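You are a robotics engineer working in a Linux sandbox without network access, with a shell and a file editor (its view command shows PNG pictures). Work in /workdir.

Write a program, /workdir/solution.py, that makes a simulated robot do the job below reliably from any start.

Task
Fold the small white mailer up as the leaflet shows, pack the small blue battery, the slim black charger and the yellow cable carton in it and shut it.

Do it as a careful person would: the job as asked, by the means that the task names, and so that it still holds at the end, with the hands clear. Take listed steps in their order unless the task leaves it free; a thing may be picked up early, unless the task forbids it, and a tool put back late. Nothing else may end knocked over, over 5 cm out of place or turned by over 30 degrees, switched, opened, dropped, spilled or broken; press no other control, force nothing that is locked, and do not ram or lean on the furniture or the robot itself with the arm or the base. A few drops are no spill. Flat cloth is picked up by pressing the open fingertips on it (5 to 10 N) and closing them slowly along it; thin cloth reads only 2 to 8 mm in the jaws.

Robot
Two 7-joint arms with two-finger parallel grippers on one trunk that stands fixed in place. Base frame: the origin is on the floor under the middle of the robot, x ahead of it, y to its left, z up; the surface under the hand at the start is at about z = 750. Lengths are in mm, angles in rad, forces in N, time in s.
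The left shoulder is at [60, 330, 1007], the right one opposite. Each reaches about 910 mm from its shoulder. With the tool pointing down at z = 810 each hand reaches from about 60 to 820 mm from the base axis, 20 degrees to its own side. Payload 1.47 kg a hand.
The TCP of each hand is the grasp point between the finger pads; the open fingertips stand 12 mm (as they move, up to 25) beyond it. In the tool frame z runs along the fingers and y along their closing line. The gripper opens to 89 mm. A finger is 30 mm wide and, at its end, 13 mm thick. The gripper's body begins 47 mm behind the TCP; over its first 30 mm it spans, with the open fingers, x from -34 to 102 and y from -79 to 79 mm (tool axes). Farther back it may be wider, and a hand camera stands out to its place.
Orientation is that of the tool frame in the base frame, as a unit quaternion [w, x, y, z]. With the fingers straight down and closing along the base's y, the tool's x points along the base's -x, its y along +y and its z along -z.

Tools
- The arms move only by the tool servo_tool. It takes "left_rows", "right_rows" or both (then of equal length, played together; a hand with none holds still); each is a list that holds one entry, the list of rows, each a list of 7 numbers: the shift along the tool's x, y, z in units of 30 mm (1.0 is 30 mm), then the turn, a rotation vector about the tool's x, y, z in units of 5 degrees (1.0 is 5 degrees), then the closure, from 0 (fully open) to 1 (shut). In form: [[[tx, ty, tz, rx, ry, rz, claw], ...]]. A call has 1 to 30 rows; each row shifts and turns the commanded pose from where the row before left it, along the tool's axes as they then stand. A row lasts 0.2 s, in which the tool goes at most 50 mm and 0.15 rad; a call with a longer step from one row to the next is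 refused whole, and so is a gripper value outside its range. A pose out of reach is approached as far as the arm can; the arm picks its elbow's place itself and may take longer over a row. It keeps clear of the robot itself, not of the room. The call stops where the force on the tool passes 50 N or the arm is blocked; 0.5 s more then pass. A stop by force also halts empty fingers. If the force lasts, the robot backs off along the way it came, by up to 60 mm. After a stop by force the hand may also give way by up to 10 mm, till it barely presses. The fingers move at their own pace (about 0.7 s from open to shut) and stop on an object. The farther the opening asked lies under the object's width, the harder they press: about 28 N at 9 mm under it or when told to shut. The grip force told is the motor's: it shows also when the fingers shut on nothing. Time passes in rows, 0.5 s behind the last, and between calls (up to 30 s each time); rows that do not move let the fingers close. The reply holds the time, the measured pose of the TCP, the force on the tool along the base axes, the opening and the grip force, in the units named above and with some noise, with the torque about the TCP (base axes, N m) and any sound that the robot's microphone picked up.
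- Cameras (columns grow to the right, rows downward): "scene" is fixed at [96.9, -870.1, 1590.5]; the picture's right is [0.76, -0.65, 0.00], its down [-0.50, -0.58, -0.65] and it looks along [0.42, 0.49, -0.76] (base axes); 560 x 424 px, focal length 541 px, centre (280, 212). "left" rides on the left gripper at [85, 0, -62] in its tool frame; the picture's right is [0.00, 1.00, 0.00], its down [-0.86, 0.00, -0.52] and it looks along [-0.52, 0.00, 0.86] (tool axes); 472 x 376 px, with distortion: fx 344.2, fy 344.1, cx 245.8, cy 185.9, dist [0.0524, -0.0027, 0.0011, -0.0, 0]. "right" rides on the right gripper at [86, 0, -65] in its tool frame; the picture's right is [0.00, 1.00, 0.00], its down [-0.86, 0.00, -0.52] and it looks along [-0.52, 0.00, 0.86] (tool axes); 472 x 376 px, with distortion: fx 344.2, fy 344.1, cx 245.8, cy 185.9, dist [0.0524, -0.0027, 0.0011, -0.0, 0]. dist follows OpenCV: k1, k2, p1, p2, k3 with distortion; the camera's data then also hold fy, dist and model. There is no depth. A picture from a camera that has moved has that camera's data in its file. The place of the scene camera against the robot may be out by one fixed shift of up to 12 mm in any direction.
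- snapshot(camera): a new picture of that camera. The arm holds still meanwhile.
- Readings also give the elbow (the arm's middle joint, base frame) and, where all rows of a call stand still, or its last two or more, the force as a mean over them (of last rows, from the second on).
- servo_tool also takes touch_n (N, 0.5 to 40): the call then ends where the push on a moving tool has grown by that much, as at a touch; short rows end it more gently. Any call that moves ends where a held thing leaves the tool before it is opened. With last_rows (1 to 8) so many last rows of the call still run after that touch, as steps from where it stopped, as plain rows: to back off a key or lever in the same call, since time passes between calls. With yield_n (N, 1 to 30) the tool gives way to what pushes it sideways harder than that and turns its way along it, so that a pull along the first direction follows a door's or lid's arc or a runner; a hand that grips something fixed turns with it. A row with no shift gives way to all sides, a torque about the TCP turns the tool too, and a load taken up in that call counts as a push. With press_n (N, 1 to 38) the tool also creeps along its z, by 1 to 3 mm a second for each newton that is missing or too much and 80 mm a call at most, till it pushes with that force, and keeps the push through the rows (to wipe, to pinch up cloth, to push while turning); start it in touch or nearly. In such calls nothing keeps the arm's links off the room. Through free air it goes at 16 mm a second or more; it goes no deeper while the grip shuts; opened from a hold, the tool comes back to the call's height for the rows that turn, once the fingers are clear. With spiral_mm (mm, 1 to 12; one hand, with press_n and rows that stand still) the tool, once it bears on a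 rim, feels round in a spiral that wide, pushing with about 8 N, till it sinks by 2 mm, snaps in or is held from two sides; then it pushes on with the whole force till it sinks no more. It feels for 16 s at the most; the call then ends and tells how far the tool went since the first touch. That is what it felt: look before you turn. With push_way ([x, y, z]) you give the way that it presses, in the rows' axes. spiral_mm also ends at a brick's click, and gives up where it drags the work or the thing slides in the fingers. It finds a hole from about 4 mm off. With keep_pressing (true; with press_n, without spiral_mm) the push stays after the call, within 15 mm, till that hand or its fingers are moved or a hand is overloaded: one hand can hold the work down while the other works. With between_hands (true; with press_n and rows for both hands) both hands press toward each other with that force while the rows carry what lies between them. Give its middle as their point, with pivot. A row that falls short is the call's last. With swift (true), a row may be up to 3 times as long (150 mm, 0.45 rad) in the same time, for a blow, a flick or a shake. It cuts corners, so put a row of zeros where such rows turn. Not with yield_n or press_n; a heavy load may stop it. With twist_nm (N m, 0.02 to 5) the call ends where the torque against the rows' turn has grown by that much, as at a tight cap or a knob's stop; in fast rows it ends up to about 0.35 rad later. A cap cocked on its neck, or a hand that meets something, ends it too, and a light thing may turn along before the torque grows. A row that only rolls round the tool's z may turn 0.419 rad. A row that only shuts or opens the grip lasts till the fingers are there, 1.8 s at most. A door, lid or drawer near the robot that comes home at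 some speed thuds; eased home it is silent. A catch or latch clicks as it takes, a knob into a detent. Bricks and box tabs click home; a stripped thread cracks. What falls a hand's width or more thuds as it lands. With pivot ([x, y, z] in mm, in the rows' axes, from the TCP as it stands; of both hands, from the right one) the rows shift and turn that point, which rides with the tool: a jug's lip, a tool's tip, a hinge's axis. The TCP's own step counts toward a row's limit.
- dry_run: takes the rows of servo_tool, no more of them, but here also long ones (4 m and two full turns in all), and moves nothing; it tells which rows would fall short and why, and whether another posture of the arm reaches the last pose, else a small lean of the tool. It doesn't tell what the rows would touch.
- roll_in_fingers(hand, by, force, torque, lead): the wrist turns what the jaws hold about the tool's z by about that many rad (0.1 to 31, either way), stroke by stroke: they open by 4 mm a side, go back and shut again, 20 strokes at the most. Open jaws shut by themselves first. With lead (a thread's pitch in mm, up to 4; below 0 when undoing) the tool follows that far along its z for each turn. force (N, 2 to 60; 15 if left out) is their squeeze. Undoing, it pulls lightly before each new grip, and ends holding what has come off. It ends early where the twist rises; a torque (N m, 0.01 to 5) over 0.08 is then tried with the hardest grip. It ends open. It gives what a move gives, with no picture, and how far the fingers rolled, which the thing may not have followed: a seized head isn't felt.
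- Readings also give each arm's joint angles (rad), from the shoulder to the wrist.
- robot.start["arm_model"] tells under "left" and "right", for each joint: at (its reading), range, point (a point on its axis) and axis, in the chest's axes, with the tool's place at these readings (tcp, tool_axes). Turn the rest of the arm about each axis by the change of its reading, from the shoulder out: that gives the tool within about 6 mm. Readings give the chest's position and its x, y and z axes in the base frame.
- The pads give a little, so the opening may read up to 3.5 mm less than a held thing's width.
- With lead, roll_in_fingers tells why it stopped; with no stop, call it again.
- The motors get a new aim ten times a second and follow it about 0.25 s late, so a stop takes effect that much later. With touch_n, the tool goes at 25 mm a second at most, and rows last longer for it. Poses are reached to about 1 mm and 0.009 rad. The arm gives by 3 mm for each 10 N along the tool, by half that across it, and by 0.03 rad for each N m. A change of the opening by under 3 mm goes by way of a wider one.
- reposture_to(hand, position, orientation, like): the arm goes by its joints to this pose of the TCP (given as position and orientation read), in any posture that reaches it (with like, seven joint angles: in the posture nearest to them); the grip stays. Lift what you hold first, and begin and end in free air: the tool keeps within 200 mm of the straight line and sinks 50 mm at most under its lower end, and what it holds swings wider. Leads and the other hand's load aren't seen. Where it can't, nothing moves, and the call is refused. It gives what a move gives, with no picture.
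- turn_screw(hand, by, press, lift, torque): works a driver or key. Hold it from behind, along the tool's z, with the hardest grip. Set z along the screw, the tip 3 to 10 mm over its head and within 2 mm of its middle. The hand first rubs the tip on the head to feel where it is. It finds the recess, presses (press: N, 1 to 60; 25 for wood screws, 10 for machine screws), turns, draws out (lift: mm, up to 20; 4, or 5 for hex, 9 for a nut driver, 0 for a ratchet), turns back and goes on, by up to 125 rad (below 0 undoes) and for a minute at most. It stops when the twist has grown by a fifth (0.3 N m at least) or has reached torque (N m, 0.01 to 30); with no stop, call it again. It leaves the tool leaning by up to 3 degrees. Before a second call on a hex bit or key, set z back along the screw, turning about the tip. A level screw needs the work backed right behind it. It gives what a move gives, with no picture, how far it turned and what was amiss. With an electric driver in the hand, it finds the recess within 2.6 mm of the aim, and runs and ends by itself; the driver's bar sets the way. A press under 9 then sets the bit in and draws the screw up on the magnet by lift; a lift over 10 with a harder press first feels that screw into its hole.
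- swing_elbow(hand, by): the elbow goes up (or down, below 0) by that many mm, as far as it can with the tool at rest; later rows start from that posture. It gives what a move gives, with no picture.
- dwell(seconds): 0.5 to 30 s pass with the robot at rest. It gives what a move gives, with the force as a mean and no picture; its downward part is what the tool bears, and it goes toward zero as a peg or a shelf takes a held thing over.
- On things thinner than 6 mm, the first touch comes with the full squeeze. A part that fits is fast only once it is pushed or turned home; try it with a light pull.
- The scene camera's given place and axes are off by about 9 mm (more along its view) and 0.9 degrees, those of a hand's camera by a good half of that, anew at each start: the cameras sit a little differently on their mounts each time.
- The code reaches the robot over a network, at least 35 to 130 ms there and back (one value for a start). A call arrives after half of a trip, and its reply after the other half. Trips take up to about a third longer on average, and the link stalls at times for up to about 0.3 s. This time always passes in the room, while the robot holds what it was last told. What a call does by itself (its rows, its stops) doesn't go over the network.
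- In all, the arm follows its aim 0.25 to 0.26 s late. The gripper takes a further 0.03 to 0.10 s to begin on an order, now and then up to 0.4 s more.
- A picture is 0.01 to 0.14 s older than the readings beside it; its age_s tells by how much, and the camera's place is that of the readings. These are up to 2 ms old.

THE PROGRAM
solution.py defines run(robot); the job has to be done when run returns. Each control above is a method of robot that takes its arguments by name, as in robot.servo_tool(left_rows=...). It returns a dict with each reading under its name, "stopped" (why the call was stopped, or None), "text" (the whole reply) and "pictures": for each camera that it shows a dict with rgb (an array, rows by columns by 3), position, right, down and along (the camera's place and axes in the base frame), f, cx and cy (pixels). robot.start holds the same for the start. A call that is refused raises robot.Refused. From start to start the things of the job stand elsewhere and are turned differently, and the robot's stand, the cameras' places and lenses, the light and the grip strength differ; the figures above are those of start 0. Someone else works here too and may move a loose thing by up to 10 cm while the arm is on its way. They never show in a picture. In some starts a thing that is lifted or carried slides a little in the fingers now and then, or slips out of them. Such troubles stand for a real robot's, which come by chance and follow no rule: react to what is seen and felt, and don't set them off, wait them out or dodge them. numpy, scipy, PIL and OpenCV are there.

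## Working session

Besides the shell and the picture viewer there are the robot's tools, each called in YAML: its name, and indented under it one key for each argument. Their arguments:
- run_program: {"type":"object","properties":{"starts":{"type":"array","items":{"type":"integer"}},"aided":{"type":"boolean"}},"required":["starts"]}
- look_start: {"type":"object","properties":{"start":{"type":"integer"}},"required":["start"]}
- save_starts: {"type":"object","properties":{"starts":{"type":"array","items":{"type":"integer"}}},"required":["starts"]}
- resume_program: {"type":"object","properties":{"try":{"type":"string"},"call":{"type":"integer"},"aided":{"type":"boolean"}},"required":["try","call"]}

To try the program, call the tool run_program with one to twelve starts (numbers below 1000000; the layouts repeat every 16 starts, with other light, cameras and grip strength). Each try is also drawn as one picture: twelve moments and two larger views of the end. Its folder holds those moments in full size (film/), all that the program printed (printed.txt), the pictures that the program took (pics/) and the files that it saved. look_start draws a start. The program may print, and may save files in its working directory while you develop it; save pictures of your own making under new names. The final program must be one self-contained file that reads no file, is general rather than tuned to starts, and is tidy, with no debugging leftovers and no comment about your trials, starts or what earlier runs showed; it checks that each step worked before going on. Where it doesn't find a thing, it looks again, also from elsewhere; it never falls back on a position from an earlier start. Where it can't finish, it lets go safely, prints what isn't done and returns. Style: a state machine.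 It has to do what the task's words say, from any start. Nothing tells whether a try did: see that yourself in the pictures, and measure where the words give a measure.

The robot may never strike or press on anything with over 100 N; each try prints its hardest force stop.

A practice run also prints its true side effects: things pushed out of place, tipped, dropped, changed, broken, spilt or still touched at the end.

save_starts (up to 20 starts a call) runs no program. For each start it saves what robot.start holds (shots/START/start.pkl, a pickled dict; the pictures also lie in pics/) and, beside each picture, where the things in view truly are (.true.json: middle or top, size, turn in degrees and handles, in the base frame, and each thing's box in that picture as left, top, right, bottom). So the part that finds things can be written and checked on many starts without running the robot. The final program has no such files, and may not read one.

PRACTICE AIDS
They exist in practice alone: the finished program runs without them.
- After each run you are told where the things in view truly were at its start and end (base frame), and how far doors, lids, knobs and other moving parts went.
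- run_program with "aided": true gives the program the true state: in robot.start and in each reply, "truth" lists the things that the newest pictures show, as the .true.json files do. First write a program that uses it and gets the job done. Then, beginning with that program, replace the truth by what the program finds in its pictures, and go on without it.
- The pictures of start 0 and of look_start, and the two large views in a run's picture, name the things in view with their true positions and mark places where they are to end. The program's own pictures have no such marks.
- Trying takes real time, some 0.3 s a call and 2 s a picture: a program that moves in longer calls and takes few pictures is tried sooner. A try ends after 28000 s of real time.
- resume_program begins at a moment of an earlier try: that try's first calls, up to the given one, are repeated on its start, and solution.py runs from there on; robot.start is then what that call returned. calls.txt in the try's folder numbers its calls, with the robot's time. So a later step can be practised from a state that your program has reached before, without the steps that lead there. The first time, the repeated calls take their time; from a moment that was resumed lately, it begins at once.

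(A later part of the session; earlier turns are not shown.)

run_program:
  starts: [252,259,264,257,265,260]

```text
start 252: the program ran to its end; ended at 964 s after 477 calls; force stops 0; side effects: none; picture: runs/112_start252/film.png
truly, at the start (base frame, mm): small white mailer middle [432.0, 64.0, 751.0], turned -77.0 degrees; small blue battery middle [669.0, 242.0, 759.0], turned 46.0 degrees; small white mailer inside top [436.0, 65.0, 753.0], turned -77.0 degrees; slim black charger middle [610.0, -81.0, 758.0], turned 92.0 degrees; yellow cable carton middle [590.0, -194.0, 758.0], turned -111.0 degrees; small white mailer left outer wall middle [405.0, 181.0, 751.0], turned to -0.0 degrees (shut 90.0, open 0.0); small white mailer left wall top middle [398.0, 215.0, 751.0], turned to -0.0 degrees (shut 90.0, open 0.0); small white mailer left back ear middle [488.0, 187.0, 751.0], turned to 0.0 degrees (shut 90.0, open 0.0); small white mailer left inner wall middle [390.0, 248.0, 751.0], turned to -0.0 degrees (shut 90.0, open 0.0); small white mailer left front ear middle [329.0, 151.0, 751.0], turned to -0.0 degrees (shut 90.0, open 0.0); small white mailer back wall middle [513.0, 82.0, 751.0], turned to -0.0 degrees (shut 90.0, open 0.0); small white mailer left lid wing middle [570.0, 198.0, 751.0], turned to 0.0 degrees (shut 90.0, open 0.0); small white mailer front wall middle [351.0, 45.0, 751.0], turned to 0.0 degrees (shut 90.0, open 0.0); small white mailer lid middle [592.0, 100.0, 751.0], turned to -0.0 degrees (shut 90.0, open 0.0); small white mailer right front ear middle [376.0, -59.0, 751.0], turned to -0.0 degrees (shut 90.0, open 0.0); small white mailer right inner wall middle [474.0, -120.0, 751.0], turned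 to -0.0 degrees (shut 90.0, open 0.0)
truly, at the end (base frame, mm): small white mailer middle [400.0, 44.0, 751.0], turned -91.0 degrees; small blue battery middle [402.0, 43.0, 762.0], turned 93.0 degrees; small white mailer inside top [404.0, 44.0, 753.0], turned -91.0 degrees; slim black charger middle [410.0, 97.0, 761.0], turned -92.0 degrees; yellow cable carton middle [388.0, -14.0, 761.0], turned -92.0 degrees; small white mailer left wall top middle [402.0, 129.0, 815.0], turned to 87.2 degrees (shut 90.0, open 0.0); small white mailer right wall top middle [398.0, -41.0, 814.0], turned to 94.1 degrees (shut 90.0, open 0.0); small white mailer left lid wing middle [398.0, 121.0, 805.0], turned to 90.2 degrees (shut 90.0, open 0.0); small white mailer right lid wing middle [394.0, -33.0, 805.0], turned to 90.5 degrees (shut 90.0, open 0.0); small white mailer left front ear middle [370.0, 130.0, 783.0], turned to 89.4 degrees (shut 90.0, open 0.0); small white mailer left outer wall middle [402.0, 133.0, 783.0], turned to 89.6 degrees (shut 90.0, open 0.0); small white mailer left inner wall middle [402.0, 125.0, 784.0], turned to 92.1 degrees (shut 90.0, open 0.0); small white mailer lid middle [402.0, 44.0, 827.0], turned to 73.9 degrees (shut 90.0, open 0.0); small white mailer tuck flap middle [351.0, 45.0, 812.0], turned to 99.5 degrees (shut 90.0, open 0.0); small white mailer right outer wall middle [398.0, -44.0, 783.0], turned to 89.6 degrees (shut 90.0, open 0.0); small white mailer right inner wall middle [398.0, -37.0, 783.0], turned to 85.2 degrees (shut 90.0, open 0.0)
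truly, parts that move: small white mailer left outer wall turns from 90 (shut) to 0 (open) degrees: -0 at the start, -0 to 90.7 on the way, 89.6 at the end; small white mailer left wall top turns from 90 (shut) to 0 (open) degrees: -0 at the start, -0 to 96 on the way, 87.2 at the end; small white mailer left back ear turns from 90 (shut) to 0 (open) degrees: 0 at the start, -41.3 to 172 on the way, 89.4 at the end; small white mailer left inner wall turns from 90 (shut) to 0 (open) degrees: -0 at the start, -0 to 101 on the way, 92.1 at the end; small white mailer left front ear turns from 90 (shut) to 0 (open) degrees: -0 at the start, -38.5 to 172 on the way, 89.4 at the end; small white mailer back wall turns from 90 (shut) to 0 (open) degrees: -0 at the start, -0 to 152.7 on the way, 91.2 at the end; small white mailer left lid wing turns from 90 (shut) to 0 (open) degrees: 0 at the start, 0 to 172 on the way, 90.2 at the end; small white mailer front wall turns from 90 (shut) to 0 (open) degrees: 0 at the start, 0 to 150.2 on the way, 84.8 at the end
[3, -12, -13] [60.5, 69, 0]
Trouble in "shut the lid": the lid does not go down
Trouble in "shut the lid": the flap is not in the fingers
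Trouble in "shut the lid": the flap is not in the fingers
Trouble in "shut the lid": the flap is not in the fingers
Trouble in "shut the lid": the flap is not in the fingers
Trouble in "shut the lid": the flap is not in the fingers
Trouble in "shut the lid": the flap is not in the fingers
Trouble in "shut the lid": the flap is not in the fingers
Not done: shut the lid

start 259: the program ran to its end; ended at 980 s after 487 calls; force stops 0; side effects: none; picture: runs/112_start259/film.png
truly, at the start (base frame, mm): small white mailer middle [473.0, -58.0, 751.0], turned -69.0 degrees; small blue battery middle [569.0, 198.0, 759.0], turned -42.0 degrees; small white mailer inside top [477.0, -56.0, 753.0], turned -69.0 degrees; slim black charger middle [677.0, -167.0, 758.0], turned -6.0 degrees; yellow cable carton middle [684.0, -325.0, 758.0], turned -42.0 degrees; small white mailer right inner wall middle [542.0, -233.0, 751.0], turned to -0.0 degrees (shut 90.0, open 0.0); small white mailer right wall top middle [530.0, -202.0, 751.0], turned to -0.0 degrees (shut 90.0, open 0.0); small white mailer left inner wall middle [404.0, 118.0, 751.0], turned to -0.0 degrees (shut 90.0, open 0.0); small white mailer left wall top middle [417.0, 87.0, 751.0], turned to -0.0 degrees (shut 90.0, open 0.0); small white mailer right outer wall middle [517.0, -169.0, 751.0], turned to -0.0 degrees (shut 90.0, open 0.0); small white mailer left outer wall middle [429.0, 54.0, 751.0], turned to -0.0 degrees (shut 90.0, open 0.0); small white mailer left back ear middle [510.0, 72.0, 751.0], turned to 0.0 degrees (shut 90.0, open 0.0); mailer leaflet middle [601.0, -613.0, 883.0], turned -95.0 degrees; small white mailer right front ear middle [436.0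, -188.0, 751.0], turned to -0.0 degrees (shut 90.0, open 0.0); small white mailer right back ear middle [588.0, -128.0, 751.0], turned to 0.0 degrees (shut 90.0, open 0.0); small white mailer left front ear middle [358.0, 13.0, 751.0], turned to -0.0 degrees (shut 90.0, open 0.0)
truly, at the end (base frame, mm): small white mailer middle [379.0, -44.0, 751.0], turned -90.0 degrees; small blue battery middle [379.0, -43.0, 762.0], turned 90.0 degrees; small white mailer inside top [383.0, -44.0, 753.0], turned -90.0 degrees; slim black charger middle [373.0, 12.0, 761.0], turned -89.0 degrees; yellow cable carton middle [368.0, -103.0, 761.0], turned -89.0 degrees; small white mailer left wall top middle [378.0, 41.0, 814.0], turned to 91.8 degrees (shut 90.0, open 0.0); small white mailer right wall top middle [379.0, -129.0, 814.0], turned to 93.0 degrees (shut 90.0, open 0.0); small white mailer left lid wing middle [374.0, 33.0, 804.0], turned to 90.4 degrees (shut 90.0, open 0.0); small white mailer right lid wing middle [375.0, -121.0, 804.0], turned to 90.3 degrees (shut 90.0, open 0.0); small white mailer left front ear middle [346.0, 41.0, 784.0], turned to 89.4 degrees (shut 90.0, open 0.0); small white mailer left outer wall middle [378.0, 45.0, 783.0], turned to 89.6 degrees (shut 90.0, open 0.0); small white mailer left inner wall middle [378.0, 37.0, 784.0], turned to 87.5 degrees (shut 90.0, open 0.0); small white mailer lid middle [380.0, -44.0, 827.0], turned to 74.7 degrees (shut 90.0, open 0.0); small white mailer right outer wall middle [379.0, -133.0, 783.0], turned to 89.6 degrees (shut 90.0, open 0.0); small white mailer right front ear middle [347.0, -129.0, 784.0], turned to 89.5 degrees (shut 90.0, open 0.0); small white mailer right inner wall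 middle [379.0, -125.0, 783.0], turned to 86.4 degrees (shut 90.0, open 0.0)
truly, parts that move: small white mailer right inner wall turns from 90 (shut) to 0 (open) degrees: -0 at the start, -0 to 108.1 on the way, 86.4 at the end; small white mailer right wall top turns from 90 (shut) to 0 (open) degrees: -0 at the start, -1.1 to 95.4 on the way, 93 at the end; small white mailer left inner wall turns from 90 (shut) to 0 (open) degrees: -0 at the start, -0 to 108.7 on the way, 87.5 at the end; small white mailer left wall top turns from 90 (shut) to 0 (open) degrees: -0 at the start, -0 to 95.5 on the way, 91.8 at the end; small white mailer right outer wall turns from 90 (shut) to 0 (open) degrees: -0 at the start, -0.1 to 90.8 on the way, 89.6 at the end; small white mailer left outer wall turns from 90 (shut) to 0 (open) degrees: -0 at the start, -0 to 90.7 on the way, 89.6 at the end; small white mailer left back ear turns from 90 (shut) to 0 (open) degrees: 0 at the start, -43.1 to 172 on the way, 89.4 at the end; small white mailer right front ear turns from 90 (shut) to 0 (open) degrees: -0 at the start, -0.2 to 172 on the way, 89.5 at the end
[-22, -12, -13] [60.5, 69, 0]
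Trouble in "shut the lid": the lid does not go down
Trouble in "shut the lid": the flap is not in the fingers
Trouble in "shut the lid": the flap is not in the fingers
Trouble in "shut the lid": the flap is not in the fingers
Trouble in "shut the lid": the flap is not in the fingers
Trouble in "shut the lid": the flap is not in the fingers
Trouble in "shut the lid": the flap is not in the fingers
Trouble in "shut the lid": the flap is not in the fingers
Not done: shut the lid

start 264: the program ran to its end; ended at 977 s after 477 calls; force stops 0; side effects: none; picture: runs/112_start264/film.png
truly, at the start (base frame, mm): small white mailer middle [484.0, 35.0, 751.0], turned -89.0 degrees; small blue battery middle [651.0, 280.0, 759.0], turned -34.0 degrees; small white mailer inside top [488.0, 35.0, 753.0], turned -89.0 degrees; slim black charger middle [575.0, -246.0, 758.0], turned 107.0 degrees; yellow cable carton middle [587.0, -321.0, 758.0], turned -111.0 degrees; small white mailer right inner wall middle [486.0, -154.0, 751.0], turned to 0.0 degrees (shut 90.0, open 0.0); small white mailer right wall top middle [485.0, -120.0, 751.0], turned to -0.0 degrees (shut 90.0, open 0.0); small white mailer right front ear middle [403.0, -74.0, 751.0], turned to -0.0 degrees (shut 90.0, open 0.0); small white mailer right outer wall middle [485.0, -85.0, 751.0], turned to -0.0 degrees (shut 90.0, open 0.0); small white mailer left front ear middle [401.0, 141.0, 751.0], turned to -0.0 degrees (shut 90.0, open 0.0); small white mailer front wall middle [401.0, 34.0, 751.0], turned to 0.0 degrees (shut 90.0, open 0.0); small white mailer left outer wall middle [482.0, 155.0, 751.0], turned to -0.0 degrees (shut 90.0, open 0.0); small white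 mailer right back ear middle [566.0, -72.0, 751.0], turned to 0.0 degrees (shut 90.0, open 0.0); small white mailer left wall top middle [482.0, 190.0, 751.0], turned to -0.0 degrees (shut 90.0, open 0.0); small white mailer left inner wall middle [481.0, 224.0, 751.0], turned to 0.0 degrees (shut 90.0, open 0.0); small white mailer left back ear middle [564.0, 143.0, 751.0], turned to 0.0 degrees (shut 90.0, open 0.0)
truly, at the end (base frame, mm): small white mailer middle [394.0, 24.0, 751.0], turned -92.0 degrees; small blue battery middle [397.0, 25.0, 762.0], turned -88.0 degrees; small white mailer inside top [398.0, 24.0, 753.0], turned -92.0 degrees; slim black charger middle [387.0, 77.0, 761.0], turned -92.0 degrees; yellow cable carton middle [396.0, -33.0, 761.0], turned -91.0 degrees; small white mailer left wall top middle [397.0, 109.0, 815.0], turned to 84.9 degrees (shut 90.0, open 0.0); small white mailer right wall top middle [392.0, -61.0, 814.0], turned to 94.4 degrees (shut 90.0, open 0.0); small white mailer left lid wing middle [393.0, 101.0, 804.0], turned to 90.0 degrees (shut 90.0, open 0.0); small white mailer right lid wing middle [388.0, -53.0, 804.0], turned to 90.4 degrees (shut 90.0, open 0.0); small white mailer left front ear middle [365.0, 110.0, 783.0], turned to 89.4 degrees (shut 90.0, open 0.0); small white mailer left outer wall middle [397.0, 112.0, 783.0], turned to 89.6 degrees (shut 90.0, open 0.0); small white mailer left inner wall middle [396.0, 105.0, 784.0], turned to 94.4 degrees (shut 90.0, open 0.0); small white mailer lid middle [396.0, 24.0, 827.0], turned to 74.7 degrees (shut 90.0, open 0.0); small white mailer right outer wall middle [391.0, -65.0, 783.0], turned to 89.6 degrees (shut 90.0, open 0.0); small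 white mailer right front ear middle [360.0, -60.0, 783.0], turned to 89.4 degrees (shut 90.0, open 0.0); small white mailer right inner wall middle [392.0, -57.0, 783.0], turned to 84.9 degrees (shut 90.0, open 0.0)
truly, parts that move: small white mailer right inner wall turns from 90 (shut) to 0 (open) degrees: 0 at the start, -0.1 to 100.6 on the way, 84.9 at the end; small white mailer right wall top turns from 90 (shut) to 0 (open) degrees: -0 at the start, -1.1 to 97.5 on the way, 94.4 at the end; small white mailer right front ear turns from 90 (shut) to 0 (open) degrees: -0 at the start, -34.5 to 172 on the way, 89.4 at the end; small white mailer right outer wall turns from 90 (shut) to 0 (open) degrees: -0 at the start, -0 to 90.6 on the way, 89.6 at the end; small white mailer left front ear turns from 90 (shut) to 0 (open) degrees: -0 at the start, -34.5 to 172 on the way, 89.4 at the end; small white mailer front wall turns from 90 (shut) to 0 (open) degrees: 0 at the start, 0 to 149.2 on the way, 85 at the end; small white mailer left outer wall turns from 90 (shut) to 0 (open) degrees: -0 at the start, -0 to 90.5 on the way, 89.6 at the end; small white mailer right back ear turns from 90 (shut) to 0 (open) degrees: 0 at the start, -47 to 172 on the way, 89.5 at the end
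[-22, 3, -9] [69, 69, 0]
Trouble in "shut the lid": the lid does not go down
Trouble in "shut the lid": the flap is not in the fingers
Trouble in "shut the lid": the flap is not in the fingers
Trouble in "shut the lid": the flap is not in the fingers
Trouble in "shut the lid": the flap is not in the fingers
Trouble in "shut the lid": the flap is not in the fingers
Trouble in "shut the lid": the flap is not in the fingers
Trouble in "shut the lid": the flap is not in the fingers
Not done: shut the lid

start 257: the program ran to its end; ended at 990 s after 489 calls; force stops 0; side effects: none; picture: runs/112_start257/film.png
truly, at the start (base frame, mm): small white mailer middle [592.0, -20.0, 751.0], turned 159.0 degrees; small blue battery middle [719.0, 205.0, 759.0], turned -171.0 degrees; small white mailer inside top [591.0, -24.0, 753.0], turned 159.0 degrees; slim black charger middle [636.0, -304.0, 758.0], turned 56.0 degrees; yellow cable carton middle [799.0, -206.0, 758.0], turned -159.0 degrees; small white mailer right front ear middle [521.0, 94.0, 751.0], turned to -0.0 degrees (shut 90.0, open 0.0); small white mailer right inner wall middle [416.0, 47.0, 751.0], turned to -0.0 degrees (shut 90.0, open 0.0); small white mailer right wall top middle [448.0, 35.0, 751.0], turned to -0.0 degrees (shut 90.0, open 0.0); small white mailer right outer wall middle [480.0, 22.0, 751.0], turned to -0.0 degrees (shut 90.0, open 0.0); small white mailer right back ear middle [463.0, -58.0, 751.0], turned to 0.0 degrees (shut 90.0, open 0.0); small white mailer front wall middle [622.0, 57.0, 751.0], turned to 0.0 degrees (shut 90.0, open 0.0); small white mailer right lid wing middle [440.0, -138.0, 751.0], turned to 0.0 degrees (shut 90.0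, open 0.0); small white mailer back wall middle [563.0, -98.0, 751.0], turned to -0.0 degrees (shut 90.0, open 0.0); small white mailer tuck flap middle [507.0, -247.0, 751.0], turned to -0.0 degrees (shut 90.0, open 0.0); small white mailer lid middle [534.0, -174.0, 751.0], turned to -0.0 degrees (shut 90.0, open 0.0); small white mailer left front ear middle [722.0, 18.0, 751.0], turned to -0.0 degrees (shut 90.0, open 0.0)
truly, at the end (base frame, mm): small white mailer middle [455.0, 15.0, 751.0], turned -92.0 degrees; small blue battery middle [456.0, 15.0, 762.0], turned -89.0 degrees; small white mailer inside top [459.0, 15.0, 753.0], turned -92.0 degrees; slim black charger middle [451.0, 68.0, 761.0], turned 89.0 degrees; yellow cable carton middle [449.0, -42.0, 761.0], turned -92.0 degrees; small white mailer left wall top middle [457.0, 100.0, 814.0], turned to 91.7 degrees (shut 90.0, open 0.0); small white mailer right wall top middle [452.0, -70.0, 814.0], turned to 93.2 degrees (shut 90.0, open 0.0); small white mailer left lid wing middle [453.0, 93.0, 805.0], turned to 89.4 degrees (shut 90.0, open 0.0); small white mailer right lid wing middle [449.0, -62.0, 804.0], turned to 89.9 degrees (shut 90.0, open 0.0); small white mailer left front ear middle [425.0, 101.0, 784.0], turned to 89.4 degrees (shut 90.0, open 0.0); small white mailer left outer wall middle [457.0, 104.0, 783.0], turned to 89.6 degrees (shut 90.0, open 0.0); small white mailer left inner wall middle [457.0, 97.0, 784.0], turned to 87.7 degrees (shut 90.0, open 0.0); small white mailer lid middle [457.0, 15.0, 827.0], turned to 74.6 degrees (shut 90.0, open 0.0); small white mailer right outer wall middle [452.0, -73.0, 783.0], turned to 89.6 degrees (shut 90.0, open 0.0);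 small white mailer tuck flap middle [406.0, 17.0, 811.0], turned to 98.9 degrees (shut 90.0, open 0.0); small white mailer right inner wall middle [452.0, -66.0, 783.0], turned to 86.1 degrees (shut 90.0, open 0.0)
truly, parts that move: small white mailer right front ear turns from 90 (shut) to 0 (open) degrees: -0 at the start, -28.2 to 172 on the way, 89.4 at the end; small white mailer right inner wall turns from 90 (shut) to 0 (open) degrees: -0 at the start, -0.2 to 109.2 on the way, 86.1 at the end; small white mailer right wall top turns from 90 (shut) to 0 (open) degrees: -0 at the start, -1 to 95.4 on the way, 93.2 at the end; small white mailer right outer wall turns from 90 (shut) to 0 (open) degrees: -0 at the start, -0 to 90.7 on the way, 89.6 at the end; small white mailer right back ear turns from 90 (shut) to 0 (open) degrees: 0 at the start, -39.9 to 172 on the way, 89.5 at the end; small white mailer front wall turns from 90 (shut) to 0 (open) degrees: 0 at the start, 0 to 147.6 on the way, 84.5 at the end; small white mailer right lid wing turns from 90 (shut) to 0 (open) degrees: 0 at the start, 0 to 172 on the way, 89.9 at the end; small white mailer back wall turns from 90 (shut) to 0 (open) degrees: -0 at the start, -0 to 152.3 on the way, 91 at the end
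[-22, -12, -9] [69, 69, 0]
Trouble in "pack the charger": there was nothing under the fingers
Trouble in "shut the lid": the lid does not go down
Trouble in "shut the lid": the flap is not in the fingers
Trouble in "shut the lid": the flap is not in the fingers
Trouble in "shut the lid": the flap is not in the fingers
Trouble in "shut the lid": the flap is not in the fingers
Trouble in "shut the lid": the flap is not in the fingers
Trouble in "shut the lid": the flap is not in the fingers
Trouble in "shut the lid": the flap is not in the fingers
Not done: shut the lid

start 265: the program ran to its end; ended at 1005 s after 514 calls; force stops 0; side effects: none; picture: runs/112_start265/film.png
truly, at the start (base frame, mm): small white mailer middle [613.0, 115.0, 751.0], turned 3.0 degrees; small blue battery middle [635.0, 436.0, 759.0], turned 129.0 degrees; small white mailer inside top [613.0, 119.0, 753.0], turned 3.0 degrees; slim black charger middle [742.0, -61.0, 758.0], turned -30.0 degrees; yellow cable carton middle [733.0, -169.0, 758.0], turned 28.0 degrees; small white mailer left lid wing middle [504.0, 273.0, 751.0], turned to 0.0 degrees (shut 90.0, open 0.0); small white mailer left back ear middle [501.0, 190.0, 751.0], turned to 0.0 degrees (shut 90.0, open 0.0); small white mailer lid middle [603.0, 280.0, 751.0], turned to -0.0 degrees (shut 90.0, open 0.0); small white mailer left wall top middle [459.0, 106.0, 751.0], turned to -0.0 degrees (shut 90.0, open 0.0); small white mailer left outer wall middle [494.0, 108.0, 751.0], turned to -0.0 degrees (shut 90.0, open 0.0); small white mailer back wall middle [608.0, 198.0, 751.0], turned to -0.0 degrees (shut 90.0, open 0.0); small white mailer left inner wall middle [425.0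, 104.0, 751.0], turned to -0.0 degrees (shut 90.0, open 0.0); small white mailer tuck flap middle [599.0, 357.0, 751.0], turned to -0.0 degrees (shut 90.0, open 0.0); small white mailer left front ear middle [511.0, 28.0, 751.0], turned to -0.0 degrees (shut 90.0, open 0.0); small white mailer right lid wing middle [703.0, 285.0, 751.0], turned to 0.0 degrees (shut 90.0, open 0.0); small white mailer right back ear middle [716.0, 203.0, 751.0], turned to 0.0 degrees (shut 90.0, open 0.0)
truly, at the end (base frame, mm): small white mailer middle [452.0, 86.0, 751.0], turned -91.0 degrees; small blue battery middle [455.0, 84.0, 762.0], turned 92.0 degrees; small white mailer inside top [456.0, 86.0, 753.0], turned -91.0 degrees; slim black charger middle [444.0, 139.0, 761.0], turned -90.0 degrees; yellow cable carton middle [439.0, 27.0, 761.0], turned 89.0 degrees; small white mailer left wall top middle [454.0, 172.0, 814.0], turned to 92.2 degrees (shut 90.0, open 0.0); small white mailer right wall top middle [450.0, 1.0, 814.0], turned to 94.1 degrees (shut 90.0, open 0.0); small white mailer left lid wing middle [450.0, 164.0, 805.0], turned to 89.7 degrees (shut 90.0, open 0.0); small white mailer right lid wing middle [447.0, 10.0, 805.0], turned to 90.3 degrees (shut 90.0, open 0.0); small white mailer left front ear middle [422.0, 172.0, 783.0], turned to 89.4 degrees (shut 90.0, open 0.0); small white mailer left outer wall middle [454.0, 175.0, 783.0], turned to 89.6 degrees (shut 90.0, open 0.0); small white mailer left inner wall middle [454.0, 168.0, 784.0], turned to 87.2 degrees (shut 90.0, open 0.0); small white mailer lid middle [454.0, 86.0, 827.0], turned to 74.0 degrees (shut 90.0, open 0.0); small white mailer right outer wall middle [450.0, -2.0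, 783.0], turned to 89.6 degrees (shut 90.0, open 0.0); small white mailer right inner wall middle [450.0, 5.0, 783.0], turned to 85.2 degrees (shut 90.0, open 0.0); small white mailer right front ear middle [419.0, 2.0, 783.0], turned to 89.4 degrees (shut 90.0, open 0.0)
truly, parts that move: small white mailer left lid wing turns from 90 (shut) to 0 (open) degrees: 0 at the start, 0 to 172 on the way, 89.7 at the end; small white mailer left back ear turns from 90 (shut) to 0 (open) degrees: 0 at the start, -42.3 to 172 on the way, 89.4 at the end; small white mailer lid turns from 90 (shut) to 0 (open) degrees: -0 at the start, -7.2 to 79.7 on the way, 74 at the end; small white mailer left wall top turns from 90 (shut) to 0 (open) degrees: -0 at the start, -0 to 97 on the way, 92.2 at the end; small white mailer left outer wall turns from 90 (shut) to 0 (open) degrees: -0 at the start, -0 to 90.7 on the way, 89.6 at the end; small white mailer back wall turns from 90 (shut) to 0 (open) degrees: -0 at the start, -0 to 153.1 on the way, 91.1 at the end; small white mailer left inner wall turns from 90 (shut) to 0 (open) degrees: -0 at the start, -0 to 101.4 on the way, 87.2 at the end; small white mailer tuck flap turns from 90 (shut) to 0 (open) degrees: -0 at the start, -0.7 to 112.3 on the way, 99.4 at the end
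[-22, -12, -9] [69, 69, 0]
Trouble in "pack the charger": there was nothing under the fingers
Trouble in "shut the lid": the lid does not go down
Trouble in "shut the lid": the flap is not in the fingers
Trouble in "shut the lid": the flap is not in the fingers
Trouble in "shut the lid": the flap is not in the fingers
Trouble in "shut the lid": the flap is not in the fingers
Trouble in "shut the lid": the flap is not in the fingers
Trouble in "shut the lid": the flap is not in the fingers
Trouble in "shut the lid": the flap is not in the fingers
Not done: shut the lid

start 260: the program ran to its end; ended at 907 s after 436 calls; force stops 0; side effects: none; picture: runs/112_start260/film.png
truly, at the start (base frame, mm): small white mailer middle [515.0, 186.0, 751.0], turned 159.0 degrees; small blue battery middle [636.0, 347.0, 759.0], turned -174.0 degrees; small white mailer inside top [513.0, 182.0, 753.0], turned 159.0 degrees; slim black charger middle [627.0, -95.0, 758.0], turned -134.0 degrees; yellow cable carton middle [627.0, -180.0, 758.0], turned -80.0 degrees; small white mailer tuck flap middle [427.0, -40.0, 751.0], turned to -0.0 degrees (shut 90.0, open 0.0); small white mailer lid middle [455.0, 33.0, 751.0], turned to -0.0 degrees (shut 90.0, open 0.0); small white mailer left lid wing middle [549.0, -3.0, 751.0], turned to 0.0 degrees (shut 90.0, open 0.0); small white mailer right lid wing middle [362.0, 69.0, 751.0], turned to 0.0 degrees (shut 90.0, open 0.0); small white mailer back wall middle [485.0, 108.0, 751.0], turned to -0.0 degrees (shut 90.0, open 0.0); small white mailer left back ear middle [586.0, 71.0, 751.0], turned to 0.0 degrees (shut 90.0, open 0.0); small white mailer right outer wall middle [403.0, 229.0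, 751.0], turned to -0.0 degrees (shut 90.0, open 0.0); small white mailer right wall top middle [370.0, 242.0, 751.0], turned to -0.0 degrees (shut 90.0, open 0.0); small white mailer right back ear middle [385.0, 149.0, 751.0], turned to 0.0 degrees (shut 90.0, open 0.0); small white mailer right inner wall middle [339.0, 254.0, 751.0], turned to -0.0 degrees (shut 90.0, open 0.0); small white mailer right front ear middle [444.0, 301.0, 751.0], turned to -0.0 degrees (shut 90.0, open 0.0)
truly, at the end (base frame, mm): small white mailer left wall top middle [376.0, 178.0, 814.0], turned to 90.5 degrees (shut 90.0, open 0.0); small white mailer left outer wall middle [376.0, 181.0, 783.0], turned to 89.5 degrees (shut 90.0, open 0.0); small white mailer left lid wing middle [380.0, 169.0, 789.0], turned to 90.8 degrees (shut 90.0, open 0.0); small white mailer left inner wall middle [376.0, 174.0, 784.0], turned to 88.8 degrees (shut 90.0, open 0.0); small white mailer left front ear middle [345.0, 178.0, 784.0], turned to 89.4 degrees (shut 90.0, open 0.0); small white mailer right wall top middle [374.0, 7.0, 814.0], turned to 92.8 degrees (shut 90.0, open 0.0); small white mailer lid middle [378.0, 93.0, 812.0], turned to 93.5 degrees (shut 90.0, open 0.0); small white mailer right outer wall middle [374.0, 4.0, 783.0], turned to 89.5 degrees (shut 90.0, open 0.0); small white mailer right lid wing middle [378.0, 16.0, 789.0], turned to 90.4 degrees (shut 90.0, open 0.0); small white mailer right front ear middle [342.0, 8.0, 784.0], turned to 89.5 degrees (shut 90.0, open 0.0); small white mailer right inner wall middle [374.0, 11.0, 784.0], turned to 86.5 degrees (shut 90.0, open 0.0); small white mailer back wall middle [427.0, 92.0, 783.0], turned to 89.1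 degrees (shut 90.0, open 0.0); small white mailer tuck flap middle [327.0, 93.0, 782.0], turned to 85.7 degrees (shut 90.0, open 0.0); small white mailer front wall middle [321.0, 93.0, 783.0], turned to 84.4 degrees (shut 90.0, open 0.0); mailer leaflet middle [588.0, -470.0, 883.0], turned -91.0 degrees
truly, parts that move: small white mailer tuck flap turns from 90 (shut) to 0 (open) degrees: -0 at the start, -0.4 to 110.4 on the way, 85.7 at the end; small white mailer lid turns from 90 (shut) to 0 (open) degrees: -0 at the start, -6.7 to 93.5 on the way, 93.5 at the end; small white mailer left lid wing turns from 90 (shut) to 0 (open) degrees: 0 at the start, 0 to 172 on the way, 90.8 at the end; small white mailer right lid wing turns from 90 (shut) to 0 (open) degrees: 0 at the start, 0 to 172 on the way, 90.4 at the end; small white mailer back wall turns from 90 (shut) to 0 (open) degrees: -0 at the start, -0 to 154 on the way, 89.1 at the end; small white mailer left back ear turns from 90 (shut) to 0 (open) degrees: 0 at the start, -45.5 to 172 on the way, 89.4 at the end; small white mailer right outer wall turns from 90 (shut) to 0 (open) degrees: -0 at the start, -0 to 90.7 on the way, 89.5 at the end; small white mailer right wall top turns from 90 (shut) to 0 (open) degrees: -0 at the start, -1 to 96.4 on the way, 92.8 at the end
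[-22, 3, -13] [69, 60.5, 0]
Trouble in "fold the front wall": the front wall slipped off the fingers
Trouble in "fold the front wall": the front wall slipped off the fingers
The mailer is folded, packed and shut.
```

```bash
cd /workdir && cp dev/final_v8.py solution.py; for s in 252 264 257 260; do echo "--- $s"; grep -E "== pack|packed|on it|slid|TROUBLE" runs/112_start$s/log.txt | sed 's/ t=[0-9]*//; s/ cpu.*//' | cut -c1-60 | paste -sd'|' | cut -c1-1500; done; grep -E "^\[[0-9]+\] (lid|steered|on top)" runs/112_start264/log.txt | cut -c1-100|head; grep -E "^\[[0-9]+\] (lid|steered|on top)" runs/112_start260/log.txt | cut -c1-100
```

```text
--- 252
== pack the charger|packed [-53.   7.   1.] 0.88 [396.3  47.8 270.5]|== pack the cable carton|packed [ 57. -13.  -1.] 0.95 [396.4  47.8 270.5]|[262] on it r(57 -14 24)F(0 -0 5) |[263] slid r(50 1 24)F(-0 -4 8) |packed [ 57. -12.  -1.] 0.96 [404.9  50.6 270.5]|[272] on it r(57 -12 24)F(1 0 6) |[273] slid r(50 2 24)F(-0 -4 8) |packed [ 57. -12.  -1.] 0.96 [411.6  52.6 270.6]|[282] on it r(56 -11 24)F(-1 1 5) |[283] slid r(50 4 24)F(0 -1 4) |packed [ 57. -12.  -1.] 0.95 [416.2  53.7 270.7]|== pack the battery|packed [ -0. -13.   5.] 0.95 [417.   52.5 271. ]|[308] on it l(-0 -12 24)F(0 -0 6) |[309] slid l(1 2 24)F(1 -3 8) |packed [1. 1. 4.] 0.96 [416.7  52.8 271. ]|TROUBLE the lid does not go down|TROUBLE the flap is not in the fingers|TROUBLE the flap is not in the fingers|TROUBLE the flap is not in the fingers|TROUBLE the flap is not in the fingers|TROUBLE the flap is not in the fingers|TROUBLE the flap is not in the fingers|TROUBLE the flap is not in the fingers
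--- 264
== pack the charger|packed [-62. -15.   0.] 0.82 [388.   18.9 270. ]|[237] on it l(-58 -15 25)F(-1 -1 7) |[238] slid l(-48 -7 24)F(-1 -1 11) |packed [-54.  -7.   0.] 0.83 [388.2  18.6 269.8]|== pack the cable carton|packed [57.  4.  0.] 0.93 [386.4  18.9 269.8]|[270] on it r(57 5 24)F(1 0 6) |[271] slid r(52 5 25)F(3 -0 9) |packed [57.  4.  0.] 0.93 [387.2  21.  269.7]|[280] on it r(56 4 24)F(2 -1 7) |[281] slid r(50 5 24)F(2 -1 8) |packed [57.  3.  0.] 0.93 [388.6  25.  269.6]|[290] on it r(58 2 25)F(-1 -1 4) |[291] slid r(53 3 24)F(3 -0 5) |packed [55.  4.  0.] 0.94 [388.8  25.6 269.7]|== pack the battery|packed [ -1. -10.   5.] 0.95 [389.9  24.7 269.7]|[316] on it l(-1 -10 24)F(1 -1 3) |[317] slid l(-1 3 24)F(-2 -1 6) |packed [-1.  3.  5.] 0.95 [389.6  25.  269.6]|TROUBLE the lid does not go down|TROUBLE the flap is not in the fingers|TROUBLE the flap is not in the fingers|TROUBLE the flap is not in the fingers|TROUBLE the flap is not in the fingers|TROUBLE the flap is not in the fingers|TROUBLE the flap is not in the fingers|TROUBLE the flap is not in the fingers
--- 257
== pack the charger|TROUBLE there was nothing under the fingers|== pack the charger|packed [-60. -22.   3.] 0.76 [439.7  11.7 -90.3]|[248] on it l(-56 -16 24)F(0 3 5) |[249] slid l(-47 -1 24)F(-1 -3 7) |packed [-53.  -5.  -1.] 0.93 [439.4   9.8 -90.3]|== pack the cable carton|packed [ 58. -10.  -1.] 0.94 [437.1  10.  -90.7]|[283] on it r(57 -10 24)F(-2 0 5) |[284] slid r(48 1 24)F(1 -2 7) |packed [ 58. -12.   1.] 0.96 [444.   12.3 -90.8]|[293] on it r(59 -11 24)F(-0 1 7) |[294] slid r(50 3 24)F(0 -2 9) |packed [ 58. -12.   1.] 0.94 [451.1  14.8 -90.7]|[303] on it r(56 -12 24)F(0 -1 5) |[304] slid r(49 2 24)F(1 -3 6) |packed [55. -6.  0.] 0.82 [452.9  15.3 -90.4]|== pack the battery|packed [-1.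 -9.  3.] 0.96 [452.6  13.1 -90.4]|[329] on it l(-1 -8 24)F(1 0 3) |[330] slid l(-1 2 24)F(-1 -3 6) |packed [-1.  1.  3.] 0.95 [451.6  12.9 -90.4]|TROUBLE the lid does not go down|TROUBLE the flap is not in the fingers|TROUBLE the flap is not in the fingers|TROUBLE the flap is not in the fingers|TROUBLE the flap is not in the fingers|TROUBLE the flap is not in the fingers|TROUBLE the flap is not in the fingers|TROUBLE the flap is not in the fingers
--- 260
TROUBLE the front wall slipped off the fingers|TROUBLE the front wall slipped off the fingers|== pack the charger|packed [-63. -17.   0.] 0.76 [374.5  94.3 -90.1]|[308] on it l(-56 -16 24)F(1 0 5) |[309] slid l(-46 -4 24)F(-1 -1 6) |packed [-52.  -5.   1.] 0.91 [372.5  92.8 -89.9]|== pack the cable carton|packed [53.  8.  0.] 0.9 [373.9  93.7 -90. ]|== pack the battery|packed [  3. -14.  -0.] 0.94 [372.9  92.4 -89.9]|[357] on it r(6 -14 25)F(1 -1 4) |[358] slid r(5 -0 24)F(-1 -2 6) |packed [2. 0. 0.] 0.96 [373.5  93.8 -90.1]
[382] steered t=771 l(7 -27 78)F(-0 -0 4)w39.4 r(82 -2 80)F(0 -2 18) 
[383] on top t=774 l(6 -8 80)F(0 -0 1) r(82 -2 80)F(-0 -1 19) 
[384] lid 84 t=775 l(6 -14 77)F(0 4 5) r(82 -2 80)F(-0 -2 18) 
[385] lid 88 t=776 l(6 -14 77)F(-3 2 15) r(82 -2 80)F(-0 -1 19) 
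[424] steered t=888 l(6 -27 78)F(-1 -3 5)w40.3 r(83 -0 80)F(-3 3 20) 
[425] on top t=892 l(6 -8 79)F(1 -0 2) r(83 -1 80)F(-2 2 20) 
[426] lid 84 t=893 l(6 -17 73)F(0 2 2) r(83 -1 80)F(-2 2 21) 
[427] lid 88 t=894 l(6 -18 68)F(-0 0 3) r(83 -1 80)F(-2 2 22) 
[428] lid 92 t=895 l(6 -19 63)F(-0 1 1) r(83 -1 80)F(-2 2 20) 
[429] lid 95 t=896 l(6 -19 62)F(-2 -2 8) r(83 -1 80)F(-2 2 20) 
[430] lid 98 t=897 l(6 -17 62)F(-3 -3 17) r(84 -1 80)F(-3 2 21) 
```

```bash
cd /workdir && grep -n "press_n" dev/a_base.py dev/c_job.py | head; grep -n "    def go" -A52 dev/a_base.py | grep -v "#D" | cut -c1-130; grep -n "    def bearing" -A10 dev/a_base.py; grep -n "    def unloaded" -A8 dev/a_base.py; grep -B6 -A3 "nothing under" runs/112_start257/log.txt runs/112_start265/log.txt | cut -d: -f2- | cut -c1-170
```

```text
381:    def go(self, ways, step=40., turn=0.13, **options):
382-        """Plays the hands' ways together.  Returns whether a touch that was asked for ended them."""
383-        todo = {hand: self.interpolate(self.command[hand], path, step, turn) for hand, path in ways.items() if path}
384-        remaining = max(map(len, todo.values()), default=0)
385-        todo = {hand: poses + poses[-1:] * (remaining - len(poses)) for hand, poses in todo.items()}
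386-        while remaining:
387-            count, before = min(remaining, 30), {hand: (*self.command[hand], self.claw[hand]) for hand in HANDS}
388-            stopped = self.play({hand: poses[:count] for hand, poses in todo.items()}, **options)
389-            if stopped and 'held thing' in stopped:
390-                # Card that glides along a finger is reported as lost; the steps' own checks tell a real loss.
391-                row = re.search(r'row (\d+)', self.reading['text'])
392-                count = min(count, max(1, int(row.group(1)) - 1)) if row else count
393-                self.take_up({hand: todo[hand][count - 1] if hand in todo else before[hand] for hand in HANDS})
394-                self.heard += ' lost'
395-            elif stopped:
396-                if 'touch_n' in options and 'reach' not in stopped:
397-                    return True
398-                raise Trouble(f'the arm stopped ({stopped})')
399-            todo = {hand: poses[count:] for hand, poses in todo.items()}
400-            remaining -= count
401-        return False
402-
403-    def take_up(self, poses):
404-        """A stop relaxes both hands; this brings them back to their aims."""
405-        for _ in range(3):
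406-            stopped = self.play({
407-                hand: self.interpolate(self.command[hand], [Way(self.frame.local(p), self.frame.axes.T @ R, claw, 4)],
408-                                       math.inf, math.inf)
409-                for hand, (p, R, claw) in poses.items()})
410-            if not stopped:
411-                return
412-            if 'held thing' not in stopped:
413-                break
414-        raise Trouble(f'the arm stopped ({stopped})')
415-
416-    def move(self, hand, *ways, **options):
417-        return self.go({hand: list(ways)}, **options)
418-
419-    def in_reach(self, hand, way):
420-        """The way, shifted level until the wrist is neither too far from its shoulder nor too near either."""
421-        for name, shoulder in SHOULDER.items():
422-            x, y, z = self.frame.world(way.p - WRIST * way.R[:, 2]) - shoulder
423-            distance = math.hypot(x, y)
424-            allowed = np.clip(distance, 205, math.sqrt(REACH ** 2 - z ** 2) if name == hand else math.inf)
425-            way = way._replace(p=way.p + (allowed / distance - 1) * vec(x, y, 0) @ self.frame.axes)
426-        return way
427-
428-    def wanders(self, hand, ways):
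429-        """Whether the servo would leave the arm in an awkward posture, or swing its elbow out on the way."""
430-        arm, q = self.arm[hand], self.joints(hand)
431-        limit = max(ELBOW_OUT, abs(arm.elbow(q)[1]) + 1)
432-        for p, R, _ in self.interpolate(self.command[hand], ways, *BRISK.values()):
433-            q = arm.follow(q, p, R)
330:    def bearing(self, hand, force):
331-        """The pose in which the hand would bear `force`."""
332-        shift = 0.9 * self.give(hand) @ (self.force(hand) - force)
333-        shift *= not self.mock #D
334-        return self.aim(hand, shift, max(2, math.ceil(norm(shift) / 3.5)))
335-
336-    def interpolate(self, start, ways, step, turn):
337-        """One pose a row, in the base frame."""
338-        p, (lean, camera), poses = start[0], lean_and_camera(start[1]), []
339-        for way in ways:
340-            goal = self.frame.world(way.p)
326:    def unloaded(self, hand, shift=(0, 0, 0), rows=1):
327-        """The pose in which the hand stands where it does, but bears no load."""
328-        return self.aim(hand, self.give(hand) @ self.force(hand) + vec(*shift), rows)
329-
330-    def bearing(self, hand, force):
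331-        """The pose in which the hand would bear `force`."""
332-        shift = 0.9 * self.give(hand) @ (self.force(hand) - force)
333-        shift *= not self.mock #D
334-        return self.aim(hand, shift, max(2, math.ceil(norm(shift) / 3.5)))
runs/112_start257/log.txt-   [214] saw slim black charger 0.86 [639.0, -300.0, 56.0] 
runs/112_start257/log.txt-      height 16.0
runs/112_start257/log.txt-   [214] saw yellow cable carton 0.92 [800.0, -206.0, 21.0] 
runs/112_start257/log.txt-      height 16.0
runs/112_start257/log.txt-drag slim black charger [ 639. -300.   56.] [ 662. -261.   56.] lean 25 [20, 52]
runs/112_start257/log.txt-   [217] saw slim black charger 0.87 [639.0, -301.0, 57.0] 
TROUBLE there was nothing under the fingers
runs/112_start257/log.txt-[220] trouble t=442 l(-219 10 243)F(0 -0 0) r(323 203 13)F(-1 0 -1) 
runs/112_start257/log.txt-== pack the charger cpu 36
runs/112_start257/log.txt-   [228] saw slim black charger 0.48 [624.0, -219.0, 50.0] 
--
runs/112_start265/log.txt-   [211] saw slim black charger 0.87 [739.0, -60.0, 150.0] 
runs/112_start265/log.txt-      height 16.0
runs/112_start265/log.txt-   [211] saw yellow cable carton 0.87 [732.0, -168.0, 27.0] 
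runs/112_start265/log.txt-      height 16.0
runs/112_start265/log.txt-drag slim black charger [739. -60. 150.] [674.  -5. 150.] lean 15 [16, 8]
runs/112_start265/log.txt-   [214] saw slim black charger 0.91 [740.0, -62.0, 150.0] 
TROUBLE there was nothing under the fingers
runs/112_start265/log.txt-[217] trouble t=433 l(-219 10 245)F(1 0 -0) r(165 311 11)F(0 0 1) 
runs/112_start265/log.txt-== pack the charger cpu 36
runs/112_start265/log.txt-   [225] saw slim black charger 0.72 [787.0, -78.0, -9.0] 
```

```bash
cd /workdir && sed -n 352,380p dev/a_base.py | cut -c1-140; grep -n "    def sync\|    def take\|    def note\|    def read" -A14 dev/a_base.py | head -50 | cut -c1-140
```

```text
        """One call of the servo."""
        rows = {}
        for hand, path in poses.items():
            (p, R), steps = self.command[hand], []
            for next_p, next_R, claw in path:
                step = (*(next_p - p) @ R / 30, *np.degrees(logm(R.T @ next_R)) / 5, claw)
                steps.append([round(float(value), 5) for value in step])
                p, R = next_p, next_R
            rows[hand + '_rows'] = [steps]
        self.reading = self.robot.servo_tool(**rows, **options)
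        self.heard += ' '.join(re.findall(r'heard:.*', self.reading['text']))
        self.calls += 1; self.note(self.reading) #D
        odd = [l for l in self.reading['text'].split('\n') if l.split(':')[0].replace('left_','').replace('right_','') not in ('clock','posi
        if odd and 'touch_n' not in options: log('   ODD', self.calls, [o.replace('approached as far as the arm can', '')[:150] for o in odd
        if self.reading['left_elbow'][1] > 425 and LEFT in poses: log('   ELBOW', np.round(self.reading['left_elbow'])) #D
        stopped = self.reading['stopped'] or ('out of reach' in self.reading['text'] and 'out of reach')
        for hand in HANDS if stopped else poses:
            p, R = self.measured(hand)
            if hand in poses:
                aim, turn, self.claw[hand] = poses[hand][-1]
            if stopped:
                self.command[hand] = p, R
                continue
            if norm(self.reading[hand + '_ft_force']) < 2.5:   # in free air the reading shows how the aim has drifted
                aim = aim + min(0.7, 0.1 + norm(aim - self.command[hand][0]) / 150) * (p - aim)
                turn = expm(0.5 * logm(R @ turn.T)) @ turn
            self.command[hand] = aim, turn
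        return stopped

266:    def note(self, r): #D
267-        for t in r.get('truth', []): self.truth[t['name']] = t #D
268-    def say(self, tag, hs=HANDS, **card): #D
269-        self.card.update(card) #D
270-        if self.mock and self.robot.rec: self.robot.rec[-1]['tag'] = tag #D
271-        L = self.reading; f = lambda a: '(' + ' '.join('%.0f' % x for x in a) + ')' #D
272-        o = ' '.join(f"{''.join(w[0] for w in t['name'][19:].split())}={t['now']:.0f}" for t in sorted(L.get('truth', []), key=lambda t:
273-        for t in L.get('truth', []): #D
274-            if t['name'] == 'small white mailer': o += f" M{f(self.frame.local(vec(*t['centre'])))} y{wrap(t['yaw'] - self.frame.yaw):.0
275-        for h in HANDS: #D
276-            a = [self.truth.get(f'small white mailer {h} {n}', {}).get('now', 0) for n in ('outer wall', 'wall top', 'inner wall')] #D
277-            if a[2] > 40 and a[1] < 80 or tag.startswith(('press', 'sq')) and a[2] > 40: a = np.cumsum(a); o += ' tab%s(%.1f %.1f)' % (h
278-        log(f'[{self.calls}] {tag} t={L["clock"]:.0f}', *[f'{h[0]}{f(self.tip(h))}F{f(self.force(h))}' + (f'w{self.width(h):.1f}' if sel
279-    def seen(self, place, angles, share, before): #D
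280-        t = self.truth.get('small white mailer'); d = lambda a, b: '(%.1f %.1f %.1f)' % (*a.local(b.origin)[:2], wrap(b.yaw - a.yaw)) #D
--
403:    def take_up(self, poses):
404-        """A stop relaxes both hands; this brings them back to their aims."""
405-        for _ in range(3):
406-            stopped = self.play({
407-                hand: self.interpolate(self.command[hand], [Way(self.frame.local(p), self.frame.axes.T @ R, claw, 4)],
408-                                       math.inf, math.inf)
409-                for hand, (p, R, claw) in poses.items()})
410-            if not stopped:
411-                return
412-            if 'held thing' not in stopped:
413-                break
414-        raise Trouble(f'the arm stopped ({stopped})')
415-
416-    def move(self, hand, *ways, **options):
417-        return self.go({hand: list(ways)}, **options)
```

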